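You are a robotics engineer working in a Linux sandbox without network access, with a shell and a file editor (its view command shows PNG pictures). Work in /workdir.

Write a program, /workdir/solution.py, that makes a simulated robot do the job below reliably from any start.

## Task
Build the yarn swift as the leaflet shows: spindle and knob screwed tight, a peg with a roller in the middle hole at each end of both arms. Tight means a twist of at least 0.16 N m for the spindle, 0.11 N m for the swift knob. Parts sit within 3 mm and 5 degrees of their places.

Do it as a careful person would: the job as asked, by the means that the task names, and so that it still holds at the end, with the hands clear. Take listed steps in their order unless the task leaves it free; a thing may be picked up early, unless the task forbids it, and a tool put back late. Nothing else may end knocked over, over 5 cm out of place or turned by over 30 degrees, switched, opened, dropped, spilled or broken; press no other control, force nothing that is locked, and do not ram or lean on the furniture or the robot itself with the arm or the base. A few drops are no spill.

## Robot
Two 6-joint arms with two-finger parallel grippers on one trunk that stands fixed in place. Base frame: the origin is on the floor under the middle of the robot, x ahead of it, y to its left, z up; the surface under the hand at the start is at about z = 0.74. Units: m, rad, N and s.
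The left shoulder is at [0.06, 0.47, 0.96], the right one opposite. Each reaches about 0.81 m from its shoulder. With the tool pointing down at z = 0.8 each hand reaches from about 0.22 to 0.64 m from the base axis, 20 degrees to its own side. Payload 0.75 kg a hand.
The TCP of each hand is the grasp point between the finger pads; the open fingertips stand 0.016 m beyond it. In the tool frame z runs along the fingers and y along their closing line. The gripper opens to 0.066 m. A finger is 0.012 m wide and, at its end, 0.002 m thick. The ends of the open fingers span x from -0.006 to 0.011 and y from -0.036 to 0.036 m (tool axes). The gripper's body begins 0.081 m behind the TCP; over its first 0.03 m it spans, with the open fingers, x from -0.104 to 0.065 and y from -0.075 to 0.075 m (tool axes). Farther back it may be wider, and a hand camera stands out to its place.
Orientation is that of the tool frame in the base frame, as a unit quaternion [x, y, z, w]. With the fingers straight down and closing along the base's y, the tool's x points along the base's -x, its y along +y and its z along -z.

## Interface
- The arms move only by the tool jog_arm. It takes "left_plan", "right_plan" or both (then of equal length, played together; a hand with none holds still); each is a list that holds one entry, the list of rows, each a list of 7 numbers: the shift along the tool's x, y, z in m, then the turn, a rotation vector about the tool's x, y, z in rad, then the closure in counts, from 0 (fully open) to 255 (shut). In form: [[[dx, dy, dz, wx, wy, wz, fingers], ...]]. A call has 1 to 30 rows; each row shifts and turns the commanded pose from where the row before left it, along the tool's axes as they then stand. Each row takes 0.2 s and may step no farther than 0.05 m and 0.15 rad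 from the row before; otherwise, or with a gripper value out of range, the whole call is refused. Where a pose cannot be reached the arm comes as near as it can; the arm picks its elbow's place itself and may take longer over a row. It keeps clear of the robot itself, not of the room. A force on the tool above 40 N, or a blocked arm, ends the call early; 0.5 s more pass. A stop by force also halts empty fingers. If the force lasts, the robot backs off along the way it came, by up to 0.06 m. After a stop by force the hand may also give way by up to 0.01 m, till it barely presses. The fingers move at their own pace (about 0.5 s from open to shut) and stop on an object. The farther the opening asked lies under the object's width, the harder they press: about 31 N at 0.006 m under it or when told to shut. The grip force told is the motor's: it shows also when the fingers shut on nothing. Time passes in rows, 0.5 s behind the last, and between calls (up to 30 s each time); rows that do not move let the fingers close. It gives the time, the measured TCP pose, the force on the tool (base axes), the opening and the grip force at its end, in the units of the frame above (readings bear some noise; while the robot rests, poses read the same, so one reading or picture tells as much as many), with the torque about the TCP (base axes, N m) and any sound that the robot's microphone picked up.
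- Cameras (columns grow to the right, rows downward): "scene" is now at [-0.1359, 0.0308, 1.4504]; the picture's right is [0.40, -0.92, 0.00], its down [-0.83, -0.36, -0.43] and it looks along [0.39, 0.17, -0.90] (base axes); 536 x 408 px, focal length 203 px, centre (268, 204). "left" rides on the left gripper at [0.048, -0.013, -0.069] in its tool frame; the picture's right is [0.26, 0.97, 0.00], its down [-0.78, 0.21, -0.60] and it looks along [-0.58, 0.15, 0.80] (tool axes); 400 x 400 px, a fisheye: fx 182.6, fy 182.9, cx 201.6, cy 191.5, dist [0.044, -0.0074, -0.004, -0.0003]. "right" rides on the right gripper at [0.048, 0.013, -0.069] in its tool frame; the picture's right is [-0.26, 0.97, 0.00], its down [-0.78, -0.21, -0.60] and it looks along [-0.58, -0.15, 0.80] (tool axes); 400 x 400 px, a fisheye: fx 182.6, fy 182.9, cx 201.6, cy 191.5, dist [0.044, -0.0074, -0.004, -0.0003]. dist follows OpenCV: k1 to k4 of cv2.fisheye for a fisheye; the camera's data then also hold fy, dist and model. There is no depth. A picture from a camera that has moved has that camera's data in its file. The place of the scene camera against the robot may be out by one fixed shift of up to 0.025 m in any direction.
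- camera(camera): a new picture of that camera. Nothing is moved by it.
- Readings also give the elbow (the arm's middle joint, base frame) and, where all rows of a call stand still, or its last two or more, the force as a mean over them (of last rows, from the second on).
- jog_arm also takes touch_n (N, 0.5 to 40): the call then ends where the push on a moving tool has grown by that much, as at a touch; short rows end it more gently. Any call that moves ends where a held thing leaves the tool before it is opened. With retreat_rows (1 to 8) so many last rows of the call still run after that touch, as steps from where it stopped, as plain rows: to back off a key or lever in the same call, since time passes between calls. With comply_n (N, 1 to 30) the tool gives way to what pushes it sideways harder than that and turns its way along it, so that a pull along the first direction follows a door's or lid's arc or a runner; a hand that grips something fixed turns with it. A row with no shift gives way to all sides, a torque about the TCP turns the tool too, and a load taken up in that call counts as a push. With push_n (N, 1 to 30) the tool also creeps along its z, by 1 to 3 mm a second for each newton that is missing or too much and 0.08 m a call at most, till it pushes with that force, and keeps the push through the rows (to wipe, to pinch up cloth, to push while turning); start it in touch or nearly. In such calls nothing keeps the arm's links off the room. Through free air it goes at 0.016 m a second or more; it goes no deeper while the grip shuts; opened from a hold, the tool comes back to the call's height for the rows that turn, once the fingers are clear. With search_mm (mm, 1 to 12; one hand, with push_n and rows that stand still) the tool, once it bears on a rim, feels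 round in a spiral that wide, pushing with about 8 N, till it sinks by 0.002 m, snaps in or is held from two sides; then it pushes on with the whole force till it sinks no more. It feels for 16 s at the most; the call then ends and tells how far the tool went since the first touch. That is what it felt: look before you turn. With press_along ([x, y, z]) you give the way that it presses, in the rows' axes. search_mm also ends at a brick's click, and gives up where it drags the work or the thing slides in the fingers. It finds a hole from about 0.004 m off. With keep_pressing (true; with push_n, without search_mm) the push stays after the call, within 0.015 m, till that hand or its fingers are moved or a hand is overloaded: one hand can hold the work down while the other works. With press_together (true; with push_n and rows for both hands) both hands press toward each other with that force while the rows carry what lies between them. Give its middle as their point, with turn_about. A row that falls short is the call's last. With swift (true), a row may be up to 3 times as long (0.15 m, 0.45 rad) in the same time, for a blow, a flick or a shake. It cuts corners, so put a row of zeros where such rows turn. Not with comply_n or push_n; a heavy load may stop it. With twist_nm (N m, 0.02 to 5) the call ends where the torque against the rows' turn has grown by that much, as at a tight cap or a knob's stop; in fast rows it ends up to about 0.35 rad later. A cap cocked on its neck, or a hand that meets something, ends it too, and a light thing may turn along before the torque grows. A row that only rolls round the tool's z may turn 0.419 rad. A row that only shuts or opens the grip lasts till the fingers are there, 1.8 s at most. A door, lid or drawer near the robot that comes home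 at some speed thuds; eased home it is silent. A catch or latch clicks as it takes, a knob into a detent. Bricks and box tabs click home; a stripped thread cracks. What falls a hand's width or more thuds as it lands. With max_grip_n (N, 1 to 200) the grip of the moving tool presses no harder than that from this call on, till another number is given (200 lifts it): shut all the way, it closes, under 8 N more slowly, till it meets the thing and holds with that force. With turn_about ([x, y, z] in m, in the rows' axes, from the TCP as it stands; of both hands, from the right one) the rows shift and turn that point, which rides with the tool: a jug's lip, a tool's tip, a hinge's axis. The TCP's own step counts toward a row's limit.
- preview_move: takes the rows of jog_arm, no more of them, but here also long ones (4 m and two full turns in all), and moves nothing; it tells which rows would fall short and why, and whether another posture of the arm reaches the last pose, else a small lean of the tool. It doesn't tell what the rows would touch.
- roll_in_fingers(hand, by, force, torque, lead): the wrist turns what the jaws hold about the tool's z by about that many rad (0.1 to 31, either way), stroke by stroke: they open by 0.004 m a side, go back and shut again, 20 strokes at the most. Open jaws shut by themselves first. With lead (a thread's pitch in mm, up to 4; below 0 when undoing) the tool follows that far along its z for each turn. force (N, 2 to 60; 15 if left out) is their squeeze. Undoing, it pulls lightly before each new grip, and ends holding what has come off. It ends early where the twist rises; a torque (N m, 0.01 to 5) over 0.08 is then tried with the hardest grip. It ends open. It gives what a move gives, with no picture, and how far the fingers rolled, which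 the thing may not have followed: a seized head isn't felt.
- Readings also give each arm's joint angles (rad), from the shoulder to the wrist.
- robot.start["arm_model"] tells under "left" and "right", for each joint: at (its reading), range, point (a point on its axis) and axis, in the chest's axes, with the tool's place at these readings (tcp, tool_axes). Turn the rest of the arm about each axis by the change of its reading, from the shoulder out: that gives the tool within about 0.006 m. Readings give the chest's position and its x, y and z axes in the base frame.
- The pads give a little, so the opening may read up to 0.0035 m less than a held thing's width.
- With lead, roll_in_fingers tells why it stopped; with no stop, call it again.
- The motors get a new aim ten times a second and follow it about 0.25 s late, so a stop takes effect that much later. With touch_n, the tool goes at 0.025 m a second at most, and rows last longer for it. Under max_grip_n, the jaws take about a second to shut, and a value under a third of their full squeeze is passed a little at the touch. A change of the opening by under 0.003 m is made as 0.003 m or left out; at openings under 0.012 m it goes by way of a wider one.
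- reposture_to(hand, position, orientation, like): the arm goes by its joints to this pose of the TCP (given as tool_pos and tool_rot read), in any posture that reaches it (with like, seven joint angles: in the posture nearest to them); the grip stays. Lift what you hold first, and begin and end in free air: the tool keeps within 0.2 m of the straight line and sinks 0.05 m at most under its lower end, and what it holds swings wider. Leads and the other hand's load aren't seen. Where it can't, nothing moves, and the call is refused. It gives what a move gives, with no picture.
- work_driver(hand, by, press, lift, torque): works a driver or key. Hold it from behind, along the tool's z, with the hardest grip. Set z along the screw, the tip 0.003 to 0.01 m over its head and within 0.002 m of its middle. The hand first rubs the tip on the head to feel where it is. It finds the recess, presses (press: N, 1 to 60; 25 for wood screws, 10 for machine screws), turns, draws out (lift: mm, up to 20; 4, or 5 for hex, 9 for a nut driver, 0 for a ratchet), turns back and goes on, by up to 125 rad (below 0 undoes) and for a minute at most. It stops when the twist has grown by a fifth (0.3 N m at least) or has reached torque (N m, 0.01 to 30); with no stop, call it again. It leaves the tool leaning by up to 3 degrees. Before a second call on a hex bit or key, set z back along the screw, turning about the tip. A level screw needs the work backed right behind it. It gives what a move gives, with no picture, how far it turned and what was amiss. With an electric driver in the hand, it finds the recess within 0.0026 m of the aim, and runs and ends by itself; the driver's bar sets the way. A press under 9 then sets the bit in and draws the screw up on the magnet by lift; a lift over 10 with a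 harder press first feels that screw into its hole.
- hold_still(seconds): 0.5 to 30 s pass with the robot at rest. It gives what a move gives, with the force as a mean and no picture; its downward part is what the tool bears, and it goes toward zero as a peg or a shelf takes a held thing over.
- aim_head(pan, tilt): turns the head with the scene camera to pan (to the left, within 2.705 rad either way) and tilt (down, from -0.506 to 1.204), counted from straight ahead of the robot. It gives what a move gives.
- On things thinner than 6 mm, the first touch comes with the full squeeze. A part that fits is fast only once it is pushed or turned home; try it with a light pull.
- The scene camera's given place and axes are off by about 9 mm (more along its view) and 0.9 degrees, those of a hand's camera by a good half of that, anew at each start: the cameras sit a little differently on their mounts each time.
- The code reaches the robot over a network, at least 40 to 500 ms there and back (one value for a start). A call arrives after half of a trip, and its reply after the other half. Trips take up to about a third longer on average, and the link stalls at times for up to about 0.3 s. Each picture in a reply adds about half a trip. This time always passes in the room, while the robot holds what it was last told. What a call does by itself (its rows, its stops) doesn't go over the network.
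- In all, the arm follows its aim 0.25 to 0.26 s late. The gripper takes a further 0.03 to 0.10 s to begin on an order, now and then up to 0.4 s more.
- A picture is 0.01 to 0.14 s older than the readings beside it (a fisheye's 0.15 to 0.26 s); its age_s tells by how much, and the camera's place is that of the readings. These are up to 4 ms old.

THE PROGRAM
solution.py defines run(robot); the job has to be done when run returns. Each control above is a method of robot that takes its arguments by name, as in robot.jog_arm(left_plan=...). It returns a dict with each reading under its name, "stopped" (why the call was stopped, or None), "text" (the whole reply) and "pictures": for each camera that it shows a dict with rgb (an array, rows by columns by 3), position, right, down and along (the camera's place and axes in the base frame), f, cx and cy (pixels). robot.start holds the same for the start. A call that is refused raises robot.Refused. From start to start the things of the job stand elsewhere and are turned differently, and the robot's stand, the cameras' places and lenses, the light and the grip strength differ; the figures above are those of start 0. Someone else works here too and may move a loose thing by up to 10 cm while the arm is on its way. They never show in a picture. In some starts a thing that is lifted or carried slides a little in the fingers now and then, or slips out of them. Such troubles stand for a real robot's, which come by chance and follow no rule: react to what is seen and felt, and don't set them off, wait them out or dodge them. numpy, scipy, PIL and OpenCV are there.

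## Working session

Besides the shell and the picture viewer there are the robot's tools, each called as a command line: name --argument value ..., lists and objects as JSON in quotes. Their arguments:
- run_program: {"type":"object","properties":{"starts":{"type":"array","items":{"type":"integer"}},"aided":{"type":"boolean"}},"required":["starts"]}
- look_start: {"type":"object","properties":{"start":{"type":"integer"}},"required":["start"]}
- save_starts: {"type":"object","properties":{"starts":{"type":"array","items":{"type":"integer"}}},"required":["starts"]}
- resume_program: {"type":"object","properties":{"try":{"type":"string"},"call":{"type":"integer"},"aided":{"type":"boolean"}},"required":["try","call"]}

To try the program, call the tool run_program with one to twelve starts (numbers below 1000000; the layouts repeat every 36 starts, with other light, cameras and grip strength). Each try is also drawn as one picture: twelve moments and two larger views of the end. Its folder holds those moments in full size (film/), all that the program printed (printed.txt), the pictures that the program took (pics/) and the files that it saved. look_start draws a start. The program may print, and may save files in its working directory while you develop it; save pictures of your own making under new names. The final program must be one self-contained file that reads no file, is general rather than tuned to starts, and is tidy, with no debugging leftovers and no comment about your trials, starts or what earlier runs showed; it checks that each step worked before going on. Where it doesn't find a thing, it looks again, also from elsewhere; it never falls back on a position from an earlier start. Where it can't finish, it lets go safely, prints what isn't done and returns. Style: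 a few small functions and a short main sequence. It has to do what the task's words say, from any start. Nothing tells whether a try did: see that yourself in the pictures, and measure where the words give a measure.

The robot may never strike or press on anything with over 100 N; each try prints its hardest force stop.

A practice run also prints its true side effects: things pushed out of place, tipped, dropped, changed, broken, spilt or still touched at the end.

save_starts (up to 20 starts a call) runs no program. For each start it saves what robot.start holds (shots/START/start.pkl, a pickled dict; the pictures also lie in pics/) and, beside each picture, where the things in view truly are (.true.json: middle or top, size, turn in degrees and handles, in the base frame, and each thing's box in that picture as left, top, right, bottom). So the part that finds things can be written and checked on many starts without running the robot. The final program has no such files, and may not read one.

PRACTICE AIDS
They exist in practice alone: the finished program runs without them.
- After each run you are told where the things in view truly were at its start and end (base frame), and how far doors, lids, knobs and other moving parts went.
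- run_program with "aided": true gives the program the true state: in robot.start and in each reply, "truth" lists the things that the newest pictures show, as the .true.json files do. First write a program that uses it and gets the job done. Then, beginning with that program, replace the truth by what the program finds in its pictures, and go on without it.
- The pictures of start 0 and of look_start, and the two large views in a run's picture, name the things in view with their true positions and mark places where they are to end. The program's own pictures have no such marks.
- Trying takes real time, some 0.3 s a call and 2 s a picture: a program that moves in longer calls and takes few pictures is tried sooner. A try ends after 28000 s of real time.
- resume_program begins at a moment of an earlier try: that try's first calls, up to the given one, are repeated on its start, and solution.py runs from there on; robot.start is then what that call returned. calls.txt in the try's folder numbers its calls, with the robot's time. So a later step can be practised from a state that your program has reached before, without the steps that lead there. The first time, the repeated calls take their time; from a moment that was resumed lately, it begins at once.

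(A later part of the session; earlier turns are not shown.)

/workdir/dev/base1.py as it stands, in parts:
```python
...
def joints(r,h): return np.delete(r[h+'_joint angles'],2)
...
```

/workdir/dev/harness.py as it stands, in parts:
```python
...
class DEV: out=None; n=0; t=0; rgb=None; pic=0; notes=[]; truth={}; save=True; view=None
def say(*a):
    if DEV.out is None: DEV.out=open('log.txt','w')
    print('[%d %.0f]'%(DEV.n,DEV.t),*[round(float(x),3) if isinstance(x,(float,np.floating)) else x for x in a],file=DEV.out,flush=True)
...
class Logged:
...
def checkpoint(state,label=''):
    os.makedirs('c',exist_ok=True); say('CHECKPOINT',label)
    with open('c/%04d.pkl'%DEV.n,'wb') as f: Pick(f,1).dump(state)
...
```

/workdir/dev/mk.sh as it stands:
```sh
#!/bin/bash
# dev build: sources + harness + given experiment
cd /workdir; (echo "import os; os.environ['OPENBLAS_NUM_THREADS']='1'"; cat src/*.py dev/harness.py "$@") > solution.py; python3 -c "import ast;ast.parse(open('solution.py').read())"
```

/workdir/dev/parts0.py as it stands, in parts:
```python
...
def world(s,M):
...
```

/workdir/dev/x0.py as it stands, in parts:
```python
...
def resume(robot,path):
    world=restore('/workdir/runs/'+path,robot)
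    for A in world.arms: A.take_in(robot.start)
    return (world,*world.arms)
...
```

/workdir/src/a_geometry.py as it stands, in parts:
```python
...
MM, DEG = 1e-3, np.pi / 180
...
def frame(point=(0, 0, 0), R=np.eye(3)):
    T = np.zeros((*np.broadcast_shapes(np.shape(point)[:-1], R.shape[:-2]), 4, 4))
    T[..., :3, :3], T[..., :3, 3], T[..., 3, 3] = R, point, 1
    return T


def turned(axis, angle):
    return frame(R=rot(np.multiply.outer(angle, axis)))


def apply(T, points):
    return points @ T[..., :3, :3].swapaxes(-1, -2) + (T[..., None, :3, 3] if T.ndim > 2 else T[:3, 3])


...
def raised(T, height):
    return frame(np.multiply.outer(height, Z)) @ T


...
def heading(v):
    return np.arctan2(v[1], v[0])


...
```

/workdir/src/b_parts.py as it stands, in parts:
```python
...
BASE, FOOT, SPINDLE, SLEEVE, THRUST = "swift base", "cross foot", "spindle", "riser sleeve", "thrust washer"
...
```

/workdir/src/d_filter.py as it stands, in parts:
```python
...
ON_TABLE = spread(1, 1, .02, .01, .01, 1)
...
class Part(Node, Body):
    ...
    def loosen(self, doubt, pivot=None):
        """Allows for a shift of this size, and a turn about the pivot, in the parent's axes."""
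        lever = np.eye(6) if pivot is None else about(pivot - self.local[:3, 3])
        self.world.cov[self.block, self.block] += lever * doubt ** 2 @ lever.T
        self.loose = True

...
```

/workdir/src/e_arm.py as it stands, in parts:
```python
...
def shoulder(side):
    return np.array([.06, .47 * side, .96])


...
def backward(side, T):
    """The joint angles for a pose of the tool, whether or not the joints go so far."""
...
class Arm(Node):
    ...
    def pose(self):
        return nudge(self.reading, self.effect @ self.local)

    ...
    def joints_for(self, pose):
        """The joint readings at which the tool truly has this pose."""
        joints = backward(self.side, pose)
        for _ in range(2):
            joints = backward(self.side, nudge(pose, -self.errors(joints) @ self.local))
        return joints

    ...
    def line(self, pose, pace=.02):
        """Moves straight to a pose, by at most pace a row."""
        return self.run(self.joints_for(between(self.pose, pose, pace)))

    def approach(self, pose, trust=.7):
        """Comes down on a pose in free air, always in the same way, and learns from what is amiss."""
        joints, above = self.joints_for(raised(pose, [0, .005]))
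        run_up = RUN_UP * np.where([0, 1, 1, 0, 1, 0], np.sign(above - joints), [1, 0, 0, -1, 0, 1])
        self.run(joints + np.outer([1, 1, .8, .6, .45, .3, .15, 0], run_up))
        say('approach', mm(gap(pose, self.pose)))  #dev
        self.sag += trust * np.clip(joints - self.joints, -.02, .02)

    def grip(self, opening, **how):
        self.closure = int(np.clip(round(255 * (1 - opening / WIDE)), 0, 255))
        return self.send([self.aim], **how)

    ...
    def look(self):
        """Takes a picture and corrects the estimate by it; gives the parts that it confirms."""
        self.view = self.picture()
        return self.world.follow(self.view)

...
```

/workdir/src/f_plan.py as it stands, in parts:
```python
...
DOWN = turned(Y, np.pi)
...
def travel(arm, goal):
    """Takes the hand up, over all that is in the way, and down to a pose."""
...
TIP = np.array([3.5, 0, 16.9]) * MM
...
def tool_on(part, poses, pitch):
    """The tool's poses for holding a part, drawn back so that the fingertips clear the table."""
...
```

resume_program --try "017_start7" --call 253 --aided true

```text
start 7: the program crashed; ended at 561 s after 28 calls; force stops 0; side effects: swift foot is still touched; swift spindle is still touched; picture: runs/018_start7/film.png
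truly, at the start (base frame, m): swift base middle [0.579, 0.231, 0.75], turned -177.0 degrees; cross foot middle [0.561, 0.431, 0.75], turned -166.0 degrees; riser sleeve middle [0.294, -0.087, 0.75], turned 81.0 degrees; thrust washer middle [0.396, -0.009, 0.744], turned 87.0 degrees; pale arm middle [0.601, 0.584, 0.75], turned -5.0 degrees; red arm middle [0.543, 0.684, 0.75], turned -5.0 degrees; top washer middle [0.462, 0.03, 0.744], turned -128.0 degrees; wooden peg middle [0.549, -0.075, 0.786], turned -109.0 degrees; yarn roller middle [0.536, 0.133, 0.765], turned -127.0 degrees; wooden peg middle [0.533, -0.117, 0.786], turned -109.0 degrees; yarn roller middle [0.571, 0.05, 0.765], turned -63.0 degrees; wooden peg middle [0.518, -0.16, 0.786], turned -109.0 degrees; yarn roller middle [0.433, -0.096, 0.765], turned -88.0 degrees; wooden peg middle [0.503, -0.202, 0.786], turned -109.0 degrees; yarn roller middle [0.355, -0.106, 0.765], turned -64.0 degrees; spindle middle [0.564, -0.033, 0.796], turned -109.0 degrees
truly, at the end (base frame, m): swift base middle [0.38, 0.222, 0.75], turned -44.0 degrees; cross foot middle [0.38, 0.222, 0.75], turned 46.0 degrees; riser sleeve middle [0.294, -0.087, 0.75], turned 81.0 degrees; thrust washer middle [0.396, -0.009, 0.744], turned 87.0 degrees; pale arm middle [0.601, 0.584, 0.75], turned -5.0 degrees; red arm middle [0.543, 0.684, 0.75], turned -5.0 degrees; top washer middle [0.462, 0.03, 0.744], turned -128.0 degrees; wooden peg middle [0.546, -0.072, 0.786], turned -108.0 degrees; yarn roller middle [0.536, 0.133, 0.765], turned -127.0 degrees; wooden peg middle [0.533, -0.114, 0.786], turned -108.0 degrees; yarn roller middle [0.571, 0.05, 0.765], turned -63.0 degrees; wooden peg middle [0.519,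 -0.157, 0.786], turned -108.0 degrees; yarn roller middle [0.433, -0.096, 0.765], turned -88.0 degrees; wooden peg middle [0.505, -0.2, 0.786], turned -108.0 degrees; yarn roller middle [0.355, -0.106, 0.765], turned -64.0 degrees; spindle middle [0.38, 0.222, 0.794], turned -89.0 degrees
Traceback (most recent call last):
  File "solution.py", line 1134, in run
    show(d,L.run(np.linspace(L.joints*[0,0,0,0,0,1]+q*[1,1,1,1,1,0],q-[0,0,0,0,0,d],5)[1:],15))
           ~~~~~^^^^^^^^^^^^^^^^^^^^^^^^^^^^^^^^^^^^^^^^^^^^^^^^^^^^^^^^^^^^^^^^^^^^^^^^^^^^^^
  File "solution.py", line 684, in run
    return self.send(aims[1:], **how)
           ~~~~~~~~~^^^^^^^^^^^^^^^^^
  File "solution.py", line 663, in send
    raise Trouble(reply["stopped"])
<run_path>.Trouble: stopped in row 4 (left hand): the held thing left the tool; the commanded pose is now the measured one
```

```bash
cd /workdir; W=320 dev/lg 18 7 'SEEN\|} None $\|approach'
```

```text
[255 516] 0 lag 0 T -0.06 [-43.0, -74.0] -31.0
[256 518] 0.1 lag -12 T 0.19 [-43.0, -75.0] -32.0
[257 520] 0.2 lag -25 T 0.38 [-44.0, -80.0] -36.0
[258 522] 0.3 lag -14 T 0.36 [-44.0, -84.0] -40.0
[259 523] 0.3 lag -15 T 0.26 [-44.0, -85.0] -41.0
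[260 525] 0.3 lag -11 T 0.35 [-45.0, -85.0] -40.0
[261 526] 0.25 lag 14 T -0.23 [-43.0, -83.0] -40.0
[262 528] 0.2 lag 18 T -0.4 [-43.0, -83.0] -40.0
[263 530] 0.15 lag 21 T -0.44 [-42.0, -82.0] -40.0
[264 532] 0.1 lag 25 T -0.43 [-42.0, -81.0] -39.0
[265 533] 0.05 lag 15 T -0.36 [-42.0, -77.0] -35.0
[266 535] 0 lag 14 T -0.35 [-42.0, -74.0] -32.0
[267 537] -0.1 lag 19 T -0.33 [-42.0, -69.0] -27.0
[268 538] 0 lag -10 T 0.19 [-43.0, -72.0] -29.0
[269 540] 0.1 lag -8 T 0.24 [-44.0, -76.0] -32.0
[270 542] 0.2 lag -3 T 0.3 [-45.0, -80.0] -35.0
[271 544] 0.3 lag -20 T 0.4 [-45.0, -84.0] -39.0
[272 545] 0.4 lag -15 T 0.39 [-45.0, -90.0] -45.0
[273 547] 0.5 lag -21 T 0.4 [-45.0, -90.0] -45.0
[274 549] 0.6 lag -11 T 0.12 [-45.0, -90.0] -45.0
[275 550] 0.7 lag -16 T 0.35 [-45.0, -90.0] -45.0
[276 552] 0.8 lag -7 T 0.14 [-45.0, -90.0] -45.0
[277 554] 1 lag -9 T 0.17 [-45.0, -90.0] -45.0
[278 555] 1.2 lag -13 T 0.16 [-45.0, -90.0] -45.0
[279 557] 1.4 lag -9 T 0.15 [-42.0, -87.0] -45.0
[280 559] 1.6 lag -11 T 0.16 [-43.0, -88.0] -45.0
[281 561] CALL jog_arm {} stopped in row 4 (left hand): the held thing left the tool; the commanded pose is now the measured one 
  File "solution.py", line 684, in run
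    return self.send(aims[1:], **how)
           ~~~~~~~~~^^^^^^^^^^^^^^^^^
  File "solution.py", line 663, in send
    raise Trouble(reply["stopped"])
<run_path>.Trouble: stopped in row 4 (left hand): the held thing left the tool; the commanded pose is now the measured one
```

```bash
cd /workdir; cat > /tmp/x.py <<'E'
def run(robot):
    robot=Logged(robot); world,L,R=resume(robot,'017_start7/c/0253.pkl'); P={p.kind:p for p in world.parts}; S=P[SPINDLE]; B=P[BASE]
    def tool(q5,x=3.5):
        p=apply(S.pose,.024*Z); T=frame(p)@turned(Z,heading(p-shoulder(1))+np.asarray(q5))@DOWN@frame([-x*MM,0,-TIP[2]]); return T
    def show(l,r):
        y=[t['yaw'] for t in DEV.truth if t['name'] in(SPINDLE,BASE)]; say(l,'lag',round(1000*(backward(1,L.aim)[5]-L.joints[5])),'T',r['left_ft_torque'][2],y,y[1]-y[0],'F',L.force,'z',L.pose[2,3]*1000,L.opening*1000)
    for ds in ((0,-.05,-.1,-.2,-.3),(0,.1,.2,.25,.3,.35,.4),(0,.03,.06,.1,.15),(0,.05,.1,.15,.2),(0,.05,.1,.2,.3),(0,.1,.2,.4,.6),(0,.2,.4,.6)):
        L.grip(.045); B.loosen(ON_TABLE); L.look()
        for k in(1,.5): L.approach(raised(tool(0.),.002),k)
        L.line(tool(0.)); L.grip(0,max_grip_n=200); T=L.pose; last=0; say('--')
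        for d in ds:
            show(d,L.run(L.joints_for(T@frame(TIP)@turned(Z,np.linspace(last,d,4)[1:])@frame(-TIP)),12)); last=d
    L.grip(.05); L.line(raised(L.pose,.09))
E
dev/mk.sh dev/x0.py /tmp/x.py
```

```text
(no output)
```

resume_program --try "017_start7" --call 253 --aided true

```text
start 7: the program crashed; ended at 553 s after 25 calls; force stops 1, the hardest at 40 N; side effects: swift foot is still touched; picture: runs/019_start7/film.png
truly, at the start (base frame, m): swift base middle [0.579, 0.231, 0.75], turned -177.0 degrees; cross foot middle [0.561, 0.431, 0.75], turned -166.0 degrees; riser sleeve middle [0.294, -0.087, 0.75], turned 81.0 degrees; thrust washer middle [0.396, -0.009, 0.744], turned 87.0 degrees; pale arm middle [0.601, 0.584, 0.75], turned -5.0 degrees; red arm middle [0.543, 0.684, 0.75], turned -5.0 degrees; top washer middle [0.462, 0.03, 0.744], turned -128.0 degrees; wooden peg middle [0.549, -0.075, 0.786], turned -109.0 degrees; yarn roller middle [0.536, 0.133, 0.765], turned -127.0 degrees; wooden peg middle [0.533, -0.117, 0.786], turned -109.0 degrees; yarn roller middle [0.571, 0.05, 0.765], turned -63.0 degrees; wooden peg middle [0.518, -0.16, 0.786], turned -109.0 degrees; yarn roller middle [0.433, -0.096, 0.765], turned -88.0 degrees; wooden peg middle [0.503, -0.202, 0.786], turned -109.0 degrees; yarn roller middle [0.355, -0.106, 0.765], turned -64.0 degrees; spindle middle [0.564, -0.033, 0.796], turned -109.0 degrees
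truly, at the end (base frame, m): swift base middle [0.388, 0.231, 0.75], turned -43.0 degrees; cross foot middle [0.388, 0.231, 0.75], turned 46.0 degrees; riser sleeve middle [0.294, -0.087, 0.75], turned 81.0 degrees; thrust washer middle [0.396, -0.009, 0.744], turned 87.0 degrees; pale arm middle [0.601, 0.584, 0.75], turned -5.0 degrees; red arm middle [0.543, 0.684, 0.75], turned -5.0 degrees; top washer middle [0.462, 0.03, 0.744], turned -128.0 degrees; wooden peg middle [0.546, -0.072, 0.786], turned -108.0 degrees; yarn roller middle [0.536, 0.133, 0.765], turned -127.0 degrees; wooden peg middle [0.533, -0.114, 0.786], turned -108.0 degrees; yarn roller middle [0.571, 0.05, 0.765], turned -63.0 degrees; wooden peg middle [0.519, -0.157, 0.786], turned -108.0 degrees; yarn roller middle [0.433, -0.096, 0.765], turned -88.0 degrees; wooden peg middle [0.505, -0.2, 0.786], turned -108.0 degrees; yarn roller middle [0.355, -0.106, 0.765], turned -64.0 degrees; spindle middle [0.388, 0.231, 0.794], turned -71.0 degrees
Traceback (most recent call last):
  File "solution.py", line 1135, in run
    L.grip(.045); B.loosen(ON_TABLE); L.look()
    ~~~~~~^^^^^^
  File "solution.py", line 700, in grip
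    return self.send([self.aim], **how)
           ~~~~~~~~~^^^^^^^^^^^^^^^^^^^
  File "solution.py", line 663, in send
    raise Trouble(reply["stopped"])
<run_path>.Trouble: stopped in row 1 (left hand): the force on the tool passed its limit at 40 N (the readings are from after the stop); the commanded pose is now the measured one
```

```bash
cd /workdir; W=320 dev/lg 19 7 'SEEN\|} None $\|approach'
```

```text
[259 523] --
[260 525] 0 lag 0 T -0.05 [-43.0, -74.0] -31.0 F [-0.1 -1.7 16.2] z 783.776 26.7
[261 526] -0.05 lag 18 T -0.26 [-43.0, -72.0] -29.0 F [ 0.4 -0.4 17.3] z 783.676 26.7
[262 528] -0.1 lag 17 T -0.18 [-43.0, -69.0] -26.0 F [ 2.4 -1.6 15.8] z 783.775 26.7
[263 529] -0.2 lag 20 T -0.18 [-43.0, -63.0] -20.0 F [ 1.4 -1.5 17. ] z 783.683 26.7
[264 531] -0.3 lag 11 T -0.09 [-43.0, -57.0] -14.0 F [ 0.3 -1.1 15.5] z 783.698 26.7
[270 541] --
[271 542] 0 lag 5 T 0.05 [-43.0, -57.0] -14.0 F [ 0.6 -2.2 17.5] z 783.382 27.0
[272 544] 0.1 lag -9 T 0.09 [-43.0, -62.0] -19.0 F [-0.7 -1.5 18.9] z 783.291 27.0
[273 546] 0.2 lag -9 T 0.13 [-43.0, -67.0] -24.0 F [-0.8 -2.3 17.1] z 782.994 27.0
[274 547] 0.25 lag 0 T 0.08 [-43.0, -69.0] -26.0 F [-0.7 -0.3 17.6] z 782.603 27.0
[275 549] 0.3 lag 0 T 0.1 [-43.0, -70.0] -27.0 F [ 0.6 -1.  16.5] z 782.025 26.7
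[276 550] 0.35 lag 3 T 0.1 [-43.0, -70.0] -27.0 F [ 2.4 -2.5 14.3] z 781.514 26.7
[277 552] 0.4 lag -10 T 0.13 [-43.0, -71.0] -28.0 F [ 1.3 -2.7 14. ] z 781.336 26.7
[278 553] CALL jog_arm {} stopped in row 1 (left hand): the force on the tool passed its limit at 40 N (the readings are from after the stop); the commanded pose is now the measured one stops so far: 1, the hardest at 40 N
  File "solution.py", line 700, in grip
    return self.send([self.aim], **how)
           ~~~~~~~~~^^^^^^^^^^^^^^^^^^^
  File "solution.py", line 663, in send
    raise Trouble(reply["stopped"])
<run_path>.Trouble: stopped in row 1 (left hand): the force on the tool passed its limit at 40 N (the readings are from after the stop); the commanded pose is now the measured one
```

```bash
cd /workdir; cat > /tmp/x.py <<'E'
def run(robot):
    robot=Logged(robot); world,L,R=resume(robot,'017_start7/c/0253.pkl'); P={p.kind:p for p in world.parts}; S=P[SPINDLE]; B=P[BASE]; F=P[FOOT]
    R.sag=np.array([0, -.007, -.011, 0, 0, 0])
    def tool(q5,x=3.5):
        p=apply(S.pose,.021*Z); T=frame(p)@turned(Z,heading(p-shoulder(1))+np.asarray(q5))@DOWN@frame([-x*MM,0,-TIP[2]]); return T
    def show(l,r):
        t=np.mean([r['left_ft_torque'][2]]+[robot.hold_still(seconds=.5)['left_ft_torque'][2] for _ in range(3)])
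        y=[t['yaw'] for t in DEV.truth if t['name'] in(SPINDLE,BASE)]; say(l,'lag',round(1000*(backward(1,L.aim)[5]-L.joints[5])),'T',r['left_ft_torque'][2],t,y[0],y[1]-y[0],'F',L.force,'z',round(L.pose[2,3]*1000,1))
    L.grip(.045); L.run(L.joints_for(tool(np.linspace(0,1.6,14))))
    G=tool_on(F,F.pose@turned(Z,np.pi)@frame(.085*X),38*DEG); say(G[:3,3]*1000,R.joints_for(G))
    travel(R,raised(G,.06)); R.look(); R.approach(raised(G,.03),1); R.look(); R.line(G,.005); R.grip(0); R.run(np.array([R.joints]*3),8); say(R.opening*1000,R.force)
    checkpoint(world)
    for g,ds in ((0,(.1,.2,.3,.2,.1,0)),(1,(0,-.05,-.1,-.2,-.4,-.6)),(1,(0,.1,.2,.3,.4,.5,.55,.6,.65,.7,.75,.8,.85,.9)),(1,(0,.05,.1,.15,.2,.3,.4,.5)),(1,(0,-.03,-.06,-.1,-.2,-.3,-.4,-.5,-.7))):
        L.grip(.045); B.loosen(ON_TABLE); L.look()
        for k in(1,.5): L.approach(raised(tool(1.8),.002),k)
        L.line(tool(1.8))
        if g: L.grip(0,max_grip_n=200)
        T=L.pose; last=0; say('--',R.force)
        for d in ds:
            show(d,L.run(L.joints_for(T@frame(TIP)@turned(Z,np.linspace(last,d,4)[1:])@frame(-TIP)))); last=d
    L.grip(.05); L.line(raised(L.pose,.09))
E
dev/mk.sh dev/x0.py /tmp/x.py
```

```text
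(no output)
```

resume_program --try "017_start7" --call 253 --aided true

```text
start 7: the program ran to its end; ended at 835 s after 213 calls; force stops 0; side effects: swift foot is still touched; picture: runs/020_start7/film.png
truly, at the start (base frame, m): swift base middle [0.579, 0.231, 0.75], turned -177.0 degrees; cross foot middle [0.561, 0.431, 0.75], turned -166.0 degrees; riser sleeve middle [0.294, -0.087, 0.75], turned 81.0 degrees; thrust washer middle [0.396, -0.009, 0.744], turned 87.0 degrees; pale arm middle [0.601, 0.584, 0.75], turned -5.0 degrees; red arm middle [0.543, 0.684, 0.75], turned -5.0 degrees; top washer middle [0.462, 0.03, 0.744], turned -128.0 degrees; wooden peg middle [0.549, -0.075, 0.786], turned -109.0 degrees; yarn roller middle [0.536, 0.133, 0.765], turned -127.0 degrees; wooden peg middle [0.533, -0.117, 0.786], turned -109.0 degrees; yarn roller middle [0.571, 0.05, 0.765], turned -63.0 degrees; wooden peg middle [0.518, -0.16, 0.786], turned -109.0 degrees; yarn roller middle [0.433, -0.096, 0.765], turned -88.0 degrees; wooden peg middle [0.503, -0.202, 0.786], turned -109.0 degrees; yarn roller middle [0.355, -0.106, 0.765], turned -64.0 degrees; spindle middle [0.564, -0.033, 0.796], turned -109.0 degrees
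truly, at the end (base frame, m): swift base middle [0.385, 0.232, 0.75], turned -41.0 degrees; cross foot middle [0.385, 0.232, 0.75], turned 48.0 degrees; thrust washer middle [0.396, -0.009, 0.744], turned 87.0 degrees; pale arm middle [0.601, 0.584, 0.75], turned -5.0 degrees; red arm middle [0.543, 0.684, 0.75], turned -5.0 degrees; top washer middle [0.462, 0.03, 0.744], turned -128.0 degrees; wooden peg middle [0.546, -0.072, 0.786], turned -108.0 degrees; yarn roller middle [0.536, 0.133, 0.765], turned -127.0 degrees; wooden peg middle [0.533, -0.114, 0.786], turned -108.0 degrees; yarn roller middle [0.571, 0.05, 0.765], turned -63.0 degrees; wooden peg middle [0.519, -0.157, 0.786], turned -108.0 degrees; yarn roller middle [0.433, -0.096, 0.765], turned -88.0 degrees; wooden peg middle [0.505, -0.2, 0.786], turned -108.0 degrees; yarn roller middle [0.355, -0.106, 0.765], turned -64.0 degrees; spindle middle [0.385, 0.232, 0.794], turned -64.0 degrees; peg block middle [0.533, -0.114, 0.751], turned -108.0 degrees
```

```bash
cd /workdir; W=320 dev/lg 20 7 'SEEN\|} None $\|approach\|hold_still'
```

```text
[255 519] [303.3 140.6 757.6] [ 1.3  1.1  1.  -0.6  0.5 -2.3]
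[263 539] 27.3 [0.3 1.9 4.2]
[263 539] CHECKPOINT 
[268 547] -- [0.3 1.9 4.2]
[272 553] 0.1 lag -1 T 0.01 0.02 -43.0 -31.0 F [-1.6  1.7  0.2] z 780.4
[276 558] 0.2 lag -8 T -0.03 0.015 -43.0 -31.0 F [-2.6  0.6  1. ] z 781.4
[280 564] 0.3 lag -6 T 0.0 0.018 -43.0 -31.0 F [-3.3  1.2  1. ] z 781.4
[284 570] 0.2 lag 3 T -0.03 -0.018 -43.0 -31.0 F [-0.2 -0.4 -0.5] z 781.5
[288 575] 0.1 lag 3 T -0.03 -0.007 -43.0 -31.0 F [ 1.3 -0.2 -0.2] z 781.0
[292 581] 0 lag 7 T -0.04 -0.028 -43.0 -31.0 F [ 2.5 -1.8 -2.1] z 780.0
[298 590] -- [0.3 1.9 4.2]
[302 596] 0 lag 6 T -0.11 -0.11 -43.0 -31.0 F [0.7 0.  5. ] z 780.4
[306 602] -0.05 lag 21 T -0.26 -0.23 -43.0 -31.0 F [-0.4  0.5  5.6] z 780.3
[310 607] -0.1 lag 25 T -0.23 -0.22 -43.0 -29.0 F [-0.3  0.4  3.4] z 780.6
[314 613] -0.2 lag 7 T -0.15 -0.075 -43.0 -23.0 F [-0.4 -0.5  7.1] z 780.6
[318 619] -0.4 lag 14 T -0.11 -0.085 -43.0 -11.0 F [ 0.2 -0.4  6.6] z 780.3
[322 624] -0.6 lag 20 T -0.1 -0.09 -43.0 0.0 F [ 2.3 -1.6  4.1] z 780.7
[328 635] -- [0.3 1.9 4.2]
[332 640] 0 lag 9 T -0.06 -0.04 -42.0 -1.0 F [-0.7  0.2  1.3] z 780.4
[336 646] 0.1 lag 6 T 0.06 0.045 -42.0 -7.0 F [-3.   1.5  2.4] z 780.3
[340 652] 0.2 lag -5 T 0.08 0.092 -43.0 -12.0 F [-2.   1.1  0.8] z 780.4
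[344 657] 0.3 lag 2 T 0.08 0.073 -43.0 -18.0 F [-1.3  1.4  0.1] z 780.5
[348 663] 0.4 lag -3 T 0.16 0.125 -43.0 -23.0 F [ 1.5 -0.3 -0.6] z 780.6
[352 669] 0.5 lag -12 T 0.24 0.185 -44.0 -27.0 F [ 2.9 -1.7  0.6] z 780.5
[356 674] 0.55 lag -10 T 0.24 0.222 -44.0 -30.0 F [ 2.6 -2.9  0.7] z 780.5
[360 680] 0.6 lag -12 T 0.24 0.235 -44.0 -33.0 F [ 3.1 -1.3  1.1] z 780.4
[364 686] 0.65 lag -17 T 0.26 0.268 -43.0 -35.0 F [-1.  -1.3 -1.1] z 780.6
[368 691] 0.7 lag -6 T 0.15 0.14 -43.0 -35.0 F [-2.2  1.   0.1] z 780.2
[372 697] 0.75 lag -5 T 0.18 0.208 -43.0 -35.0 F [-2.2  1.9  1. ] z 780.4
[376 702] 0.8 lag -17 T 0.3 0.312 -43.0 -36.0 F [-2.2  1.1  0.2] z 780.6
[380 708] 0.85 lag -12 T 0.32 0.27 -44.0 -37.0 F [-2.1  0.9  0.1] z 780.4
[384 714] 0.9 lag -14 T 0.34 0.31 -44.0 -39.0 F [-1.7  1.1  1.1] z 780.4
[390 725] -- [0.3 1.9 4.2]
[394 730] 0 lag 6 T -0.11 -0.11 -43.0 -40.0 F [-0.5 -0.9  7.5] z 780.0
[398 736] 0.05 lag -14 T 0.27 0.225 -43.0 -40.0 F [ 0.3 -1.1  3.9] z 780.0
[402 742] 0.1 lag -16 T 0.33 0.312 -43.0 -40.0 F [-0.7 -1.1  3.3] z 780.0
[406 747] 0.15 lag -13 T 0.36 0.33 -43.0 -42.0 F [-2.7  1.5  3. ] z 780.0
[410 753] 0.2 lag -8 T 0.33 0.32 -43.0 -45.0 F [ 1.2 -0.5  4.6] z 779.9
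[414 759] 0.3 lag -16 T 0.35 0.35 -44.0 -45.0 F [0.2 0.  1.2] z 780.0
[418 764] 0.4 lag -12 T 0.32 0.288 -44.0 -45.0 F [ 1.1 -0.4  0.7] z 780.0
[422 770] 0.5 lag -5 T 0.2 0.148 -44.0 -45.0 F [-1.9  0.1  0.1] z 780.1
[428 780] -- [0.3 1.9 4.2]
[432 786] 0 lag 1 T -0.11 -0.045 -42.0 -46.0 F [-0.8 -0.9  1.9] z 780.7
[436 792] -0.03 lag 7 T -0.17 -0.155 -41.0 -45.0 F [-1.2 -1.   1.5] z 780.6
[440 797] -0.06 lag 21 T -0.35 -0.343 -41.0 -45.0 F [-0.3  0.7  3.1] z 780.6
[444 803] -0.1 lag 11 T -0.28 -0.28 -41.0 -45.0 F [ 0.1 -0.3  2.7] z 780.7
[448 808] -0.2 lag 14 T -0.18 -0.183 -41.0 -45.0 F [ 0.7 -0.5  1.2] z 780.4
[452 814] -0.3 lag 16 T -0.35 -0.325 -41.0 -45.0 F [ 0.5 -1.5  0.8] z 780.5
[456 820] -0.4 lag 17 T -0.39 -0.35 -41.0 -40.0 F [ 2.3 -2.5 -0.8] z 780.5
[460 826] -0.5 lag 12 T -0.25 -0.237 -41.0 -34.0 F [ 0.7 -0.8 -3.2] z 780.5
[464 832] -0.7 lag 22 T -0.2 -0.185 -41.0 -23.0 F [0.3 0.  0.9] z 780.5
```

```bash
cd /workdir && wc -l src/* && cat src/a_geometry.py src/b_parts.py
```

```text
   97 src/a_geometry.py
  122 src/b_parts.py
  175 src/c_vision.py
  148 src/d_filter.py
  192 src/e_arm.py
  168 src/f_plan.py
  126 src/h_skills.py
 1028 total
"""Builds the yarn swift of the leaflet.

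The hand cameras find the parts by colour and then follow them by their outlines.
One Kalman filter holds the places of all parts together with the errors of the
arms and of the camera mounts, so every move is aimed by what was last seen.
"""
import itertools

import cv2
import numpy as np
from scipy.spatial import ConvexHull
from scipy.spatial.transform import Rotation

MM, DEG = 1e-3, np.pi / 180
TABLE = 0.74
X, Y, Z = np.eye(3)
norm, inv = np.linalg.norm, np.linalg.inv


class Trouble(Exception):
    """A step did not work as planned."""


# ---------------------------------------------------------------- geometry

def rot(vector):
    """The rotation matrix for a rotation vector; like its neighbours it also takes stacks."""
    return Rotation.from_rotvec(np.reshape(vector, (-1, 3))).as_matrix().reshape(*np.shape(vector), 3)


def frame(point=(0, 0, 0), R=np.eye(3)):
    T = np.zeros((*np.broadcast_shapes(np.shape(point)[:-1], R.shape[:-2]), 4, 4))
    T[..., :3, :3], T[..., :3, 3], T[..., 3, 3] = R, point, 1
    return T


def turned(axis, angle):
    return frame(R=rot(np.multiply.outer(angle, axis)))


def apply(T, points):
    return points @ T[..., :3, :3].swapaxes(-1, -2) + (T[..., None, :3, 3] if T.ndim > 2 else T[:3, 3])


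def unit(v):
    return v / (norm(v, axis=-1, keepdims=True) + 1e-12)


def raised(T, height):
    return frame(np.multiply.outer(height, Z)) @ T


def nudge(T, step):
    """Shifts T by step[:3] and turns it about its own origin by step[3:]."""
    return frame(T[..., :3, 3] + step[..., :3], rot(step[..., 3:]) @ T[..., :3, :3])


def gap(A, B):
    """The step that nudges A onto B."""
    return np.r_[B[:3, 3] - A[:3, 3], Rotation.from_matrix(B[:3, :3] @ A[:3, :3].T).as_rotvec()]


def between(A, B, pace):
    """Poses from just after A to B, at most pace (and three times as many rad) apart."""
    step = gap(A, B)
    count = int(max(norm(step[:3]), norm(step[3:]) / 3) / pace) + 1
    return nudge(A, np.outer(np.arange(1, count + 1) / count, step))


def about(point, R=np.eye(3)):
    """Turns a step about this point, in the axes R, into a step about the origin."""
    x, y, z = point
    M = np.zeros((6, 6))
    M[:3, :3] = M[3:, 3:] = R
    M[:3, 3:] = np.array([[0, -z, y], [z, 0, -x], [-y, x, 0]]) @ R
    return M


def spread(x, y, z, rx, ry, rz):
    """Standard deviations of a pose, given in mm and degrees."""
    return np.array([x * MM, y * MM, z * MM, rx * DEG, ry * DEG, rz * DEG])


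def heading(v):
    return np.arctan2(v[1], v[0])


def wrap(angle, period=2 * np.pi):
    return (angle + period / 2) % period - period / 2


def turn_onto(a, b):
    """The shortest rotation that takes the direction a to b."""
    axis = np.cross(a, b)
    return rot(unit(axis) * np.arctan2(norm(axis), a @ b))


# ---------------------------------------------------------------- shapes, in mm

# Red, green and blue of a top face over those of the table; then the shade of a side face.
COLOURS = dict(
    walnut=(.80, .57, .44, .45), pale=(1.53, 1.14, .76, .53), red=(1.3, .66, .47, .48),
    black=(.55, .48, .44, .42), white=(1.72, 1.5, 1.35, .48), green=(.6, .94, .51, .46),
    yellow=(1.62, 1.28, .38, .6), brass=(1.3, .95, .4, .55), steel=(1.15, 1., .92, .7),
    peg=(1.5, 1.1, .72, .72), rack=(1.19, .79, .48, .55), finger=(.3, .27, .25, .9))


class Solid:
    """A convex body with its faces and with sample points along its edges."""

    def __init__(self, corners, colour, shade=1.0, step=1.5):
        self.corners = corners = np.array(corners, float) * MM
        self.colour = np.array(COLOURS[colour]) * [shade, shade, shade, 1]
        self.shiny = colour == "steel"
        hull = ConvexHull(corners)
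        self.planes = np.unique(hull.equations.round(7), axis=0)
        normals, edges, long = hull.equations[:, :3], [], []
        for i, k in np.ndindex(hull.neighbors.shape):
            j = hull.neighbors[i, k]
            a, b = corners[np.delete(hull.simplices[i], k)]
            length = norm(b - a)
            if j > i and normals[i] @ normals[j] < .9995 and length > .3 * MM:
                n = int(np.ceil(length / (step * MM)))
                edges += [(a + (b - a) * (m + .5) / n, (b - a) / n, normals[i], normals[j]) for m in range(n)]
                long += [length > 70 * MM] * n
        self.edges, self.long = np.array(edges), np.array(long)


def box(xs, ys, zs, colour, **more):
    return Solid(list(itertools.product(xs, ys, zs)), colour, **more)


def circles(profile, x=0):
    angles = np.arange(32) * np.pi / 16
    return [(x + d / 2 * np.cos(a), d / 2 * np.sin(a), z) for d, z in profile for a in angles]


def lathe(profile, colour, **more):
    """A round body from (diameter, height) pairs."""
    return Solid(circles(profile), colour, **more)


def rod(diameter, low, high, colour, **more):
    return lathe([(diameter, low), (diameter, high)], colour, **more)


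class Bore(Solid):
    """A dark upright hole, from the inner rim of its chamfer down."""

    def __init__(self, diameter, low, high, colour, x=0):
        super().__init__(circles([(diameter, low), (diameter, high)], x), colour, shade=.33)
        self.radius, self.ends = diameter / 2 * MM, np.array([(x, 0, low), (x, 0, high)]) * MM
        rim = self.edges[:, 0, 2] / MM > high - .01
        self.edges, self.long = self.edges[rim], self.long[rim]
        self.edges[:, 2], self.edges[:, 3] = Z, -Z


def bar(length, colour, notch_up, bore, peg_holes=()):
    def level(z):
        return z if notch_up else 20 - z

    end = length / 2
    cheek = [(14.3, 10), (14.3, 18.5), (15.8, 20), (end, 20), (end, 10)]
    return [box((-end, end), (-14, 14), (level(0), 10), colour),
            *[Solid([(side * x, y, level(z)) for x, z in cheek for y in (-14, 14)], colour) for side in (-1, 1)],
            Bore(bore, *sorted((level(1), level(9))), colour),
            *[Bore(10.4, 5, 19, colour, side * x) for x in peg_holes for side in (-1, 1)]]


def fingers(opening):
    """The two fingers in the tool frame."""
    shape = [(-1.4, 0, 16.9), (8.5, 0, 16.9), (-1.4, 1.6, 16.9), (8.5, 1.6, 16.9),
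             (-29.4, 7.8, -60), (23.5, 7.8, -60), (-29.4, 20, -60), (23.5, 36, -60)]
    return [Solid([(x, side * (opening / MM / 2 + y), z) for x, y, z in shape], "finger") for side in (-1, 1)]


def knuckles(opening):
    """The bulges at the fingers' roots, which also hide part of the picture."""
    shape = [(x, y, z) for x, z in ((13, -16), (33, -45), (33, -75), (0, -75)) for y in (5, 45)]
    return [Solid([(x, side * (opening / MM / 2 + y), z) for x, y, z in shape], "finger", step=99) for side in (-1, 1)]


BASE, FOOT, SPINDLE, SLEEVE, THRUST = "swift base", "cross foot", "spindle", "riser sleeve", "thrust washer"
PALE, RED, WASHER, KNOB = "pale arm", "red arm", "top washer", "swift knob"
PEG, ROLLER, RACK = "wooden peg", "yarn roller", "peg block"
BARS = (BASE, FOOT, PALE, RED)
SHAPES = {
    BASE: bar(260, "walnut", True, 10.6),
    FOOT: bar(260, "walnut", False, 10.6),
    PALE: bar(390, "pale", True, 10.8, (120, 150, 180)),
    RED: bar(390, "red", False, 10.8, (120, 150, 180)),
    SPINDLE: [rod(28, 18, 32, "brass"), rod(8, 0, 18, "steel"), rod(10, 32, 89, "steel"), rod(6, 89, 102, "steel")],
    SLEEVE: [rod(26, 0, 20, "black"), Bore(11, 1, 19, "black")],
    THRUST: [rod(44, 0, 8, "white"), Bore(11, 1, 7, "white")],
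    WASHER: [rod(26, 0, 8, "green"), Bore(11, 1, 7, "green")],
    KNOB: [lathe([(34, 0), (34, 15), (24, 20)], "walnut", shade=1.1)],
    PEG: [rod(10, 0, 85, "peg")],
    ROLLER: [lathe([(21, 45), (32, 48), (32, 50)], "yellow"), rod(21, 5, 45, "yellow"),
             lathe([(32, 0), (32, 2), (21, 5)], "yellow"), Bore(11, 1, 49, "yellow")],
    RACK: [box((-110, 110), (-30, 30), (0, 22), "rack")],
}


class Body:
    """Solids that move as one."""

    def __init__(self, solids, pose=None):
        self.solids = solids
        corners = np.vstack([solid.corners for solid in solids])
        self.low, self.high = corners.min(0), corners.max(0)
        self.bounds = np.c_[np.vstack([np.eye(3), -np.eye(3)]), np.r_[-self.high, self.low]]
        if pose is not None:
            self.pose = pose


PLATE = Body([box((-240, 183), (-600, 600), (770, 832), "black", step=999)], np.eye(4))
MOUNTS = Body([box((-100, 170), (y - 110, y + 110), (832, 1050), "black", step=999) for y in (-470, 470)], np.eye(4))
```

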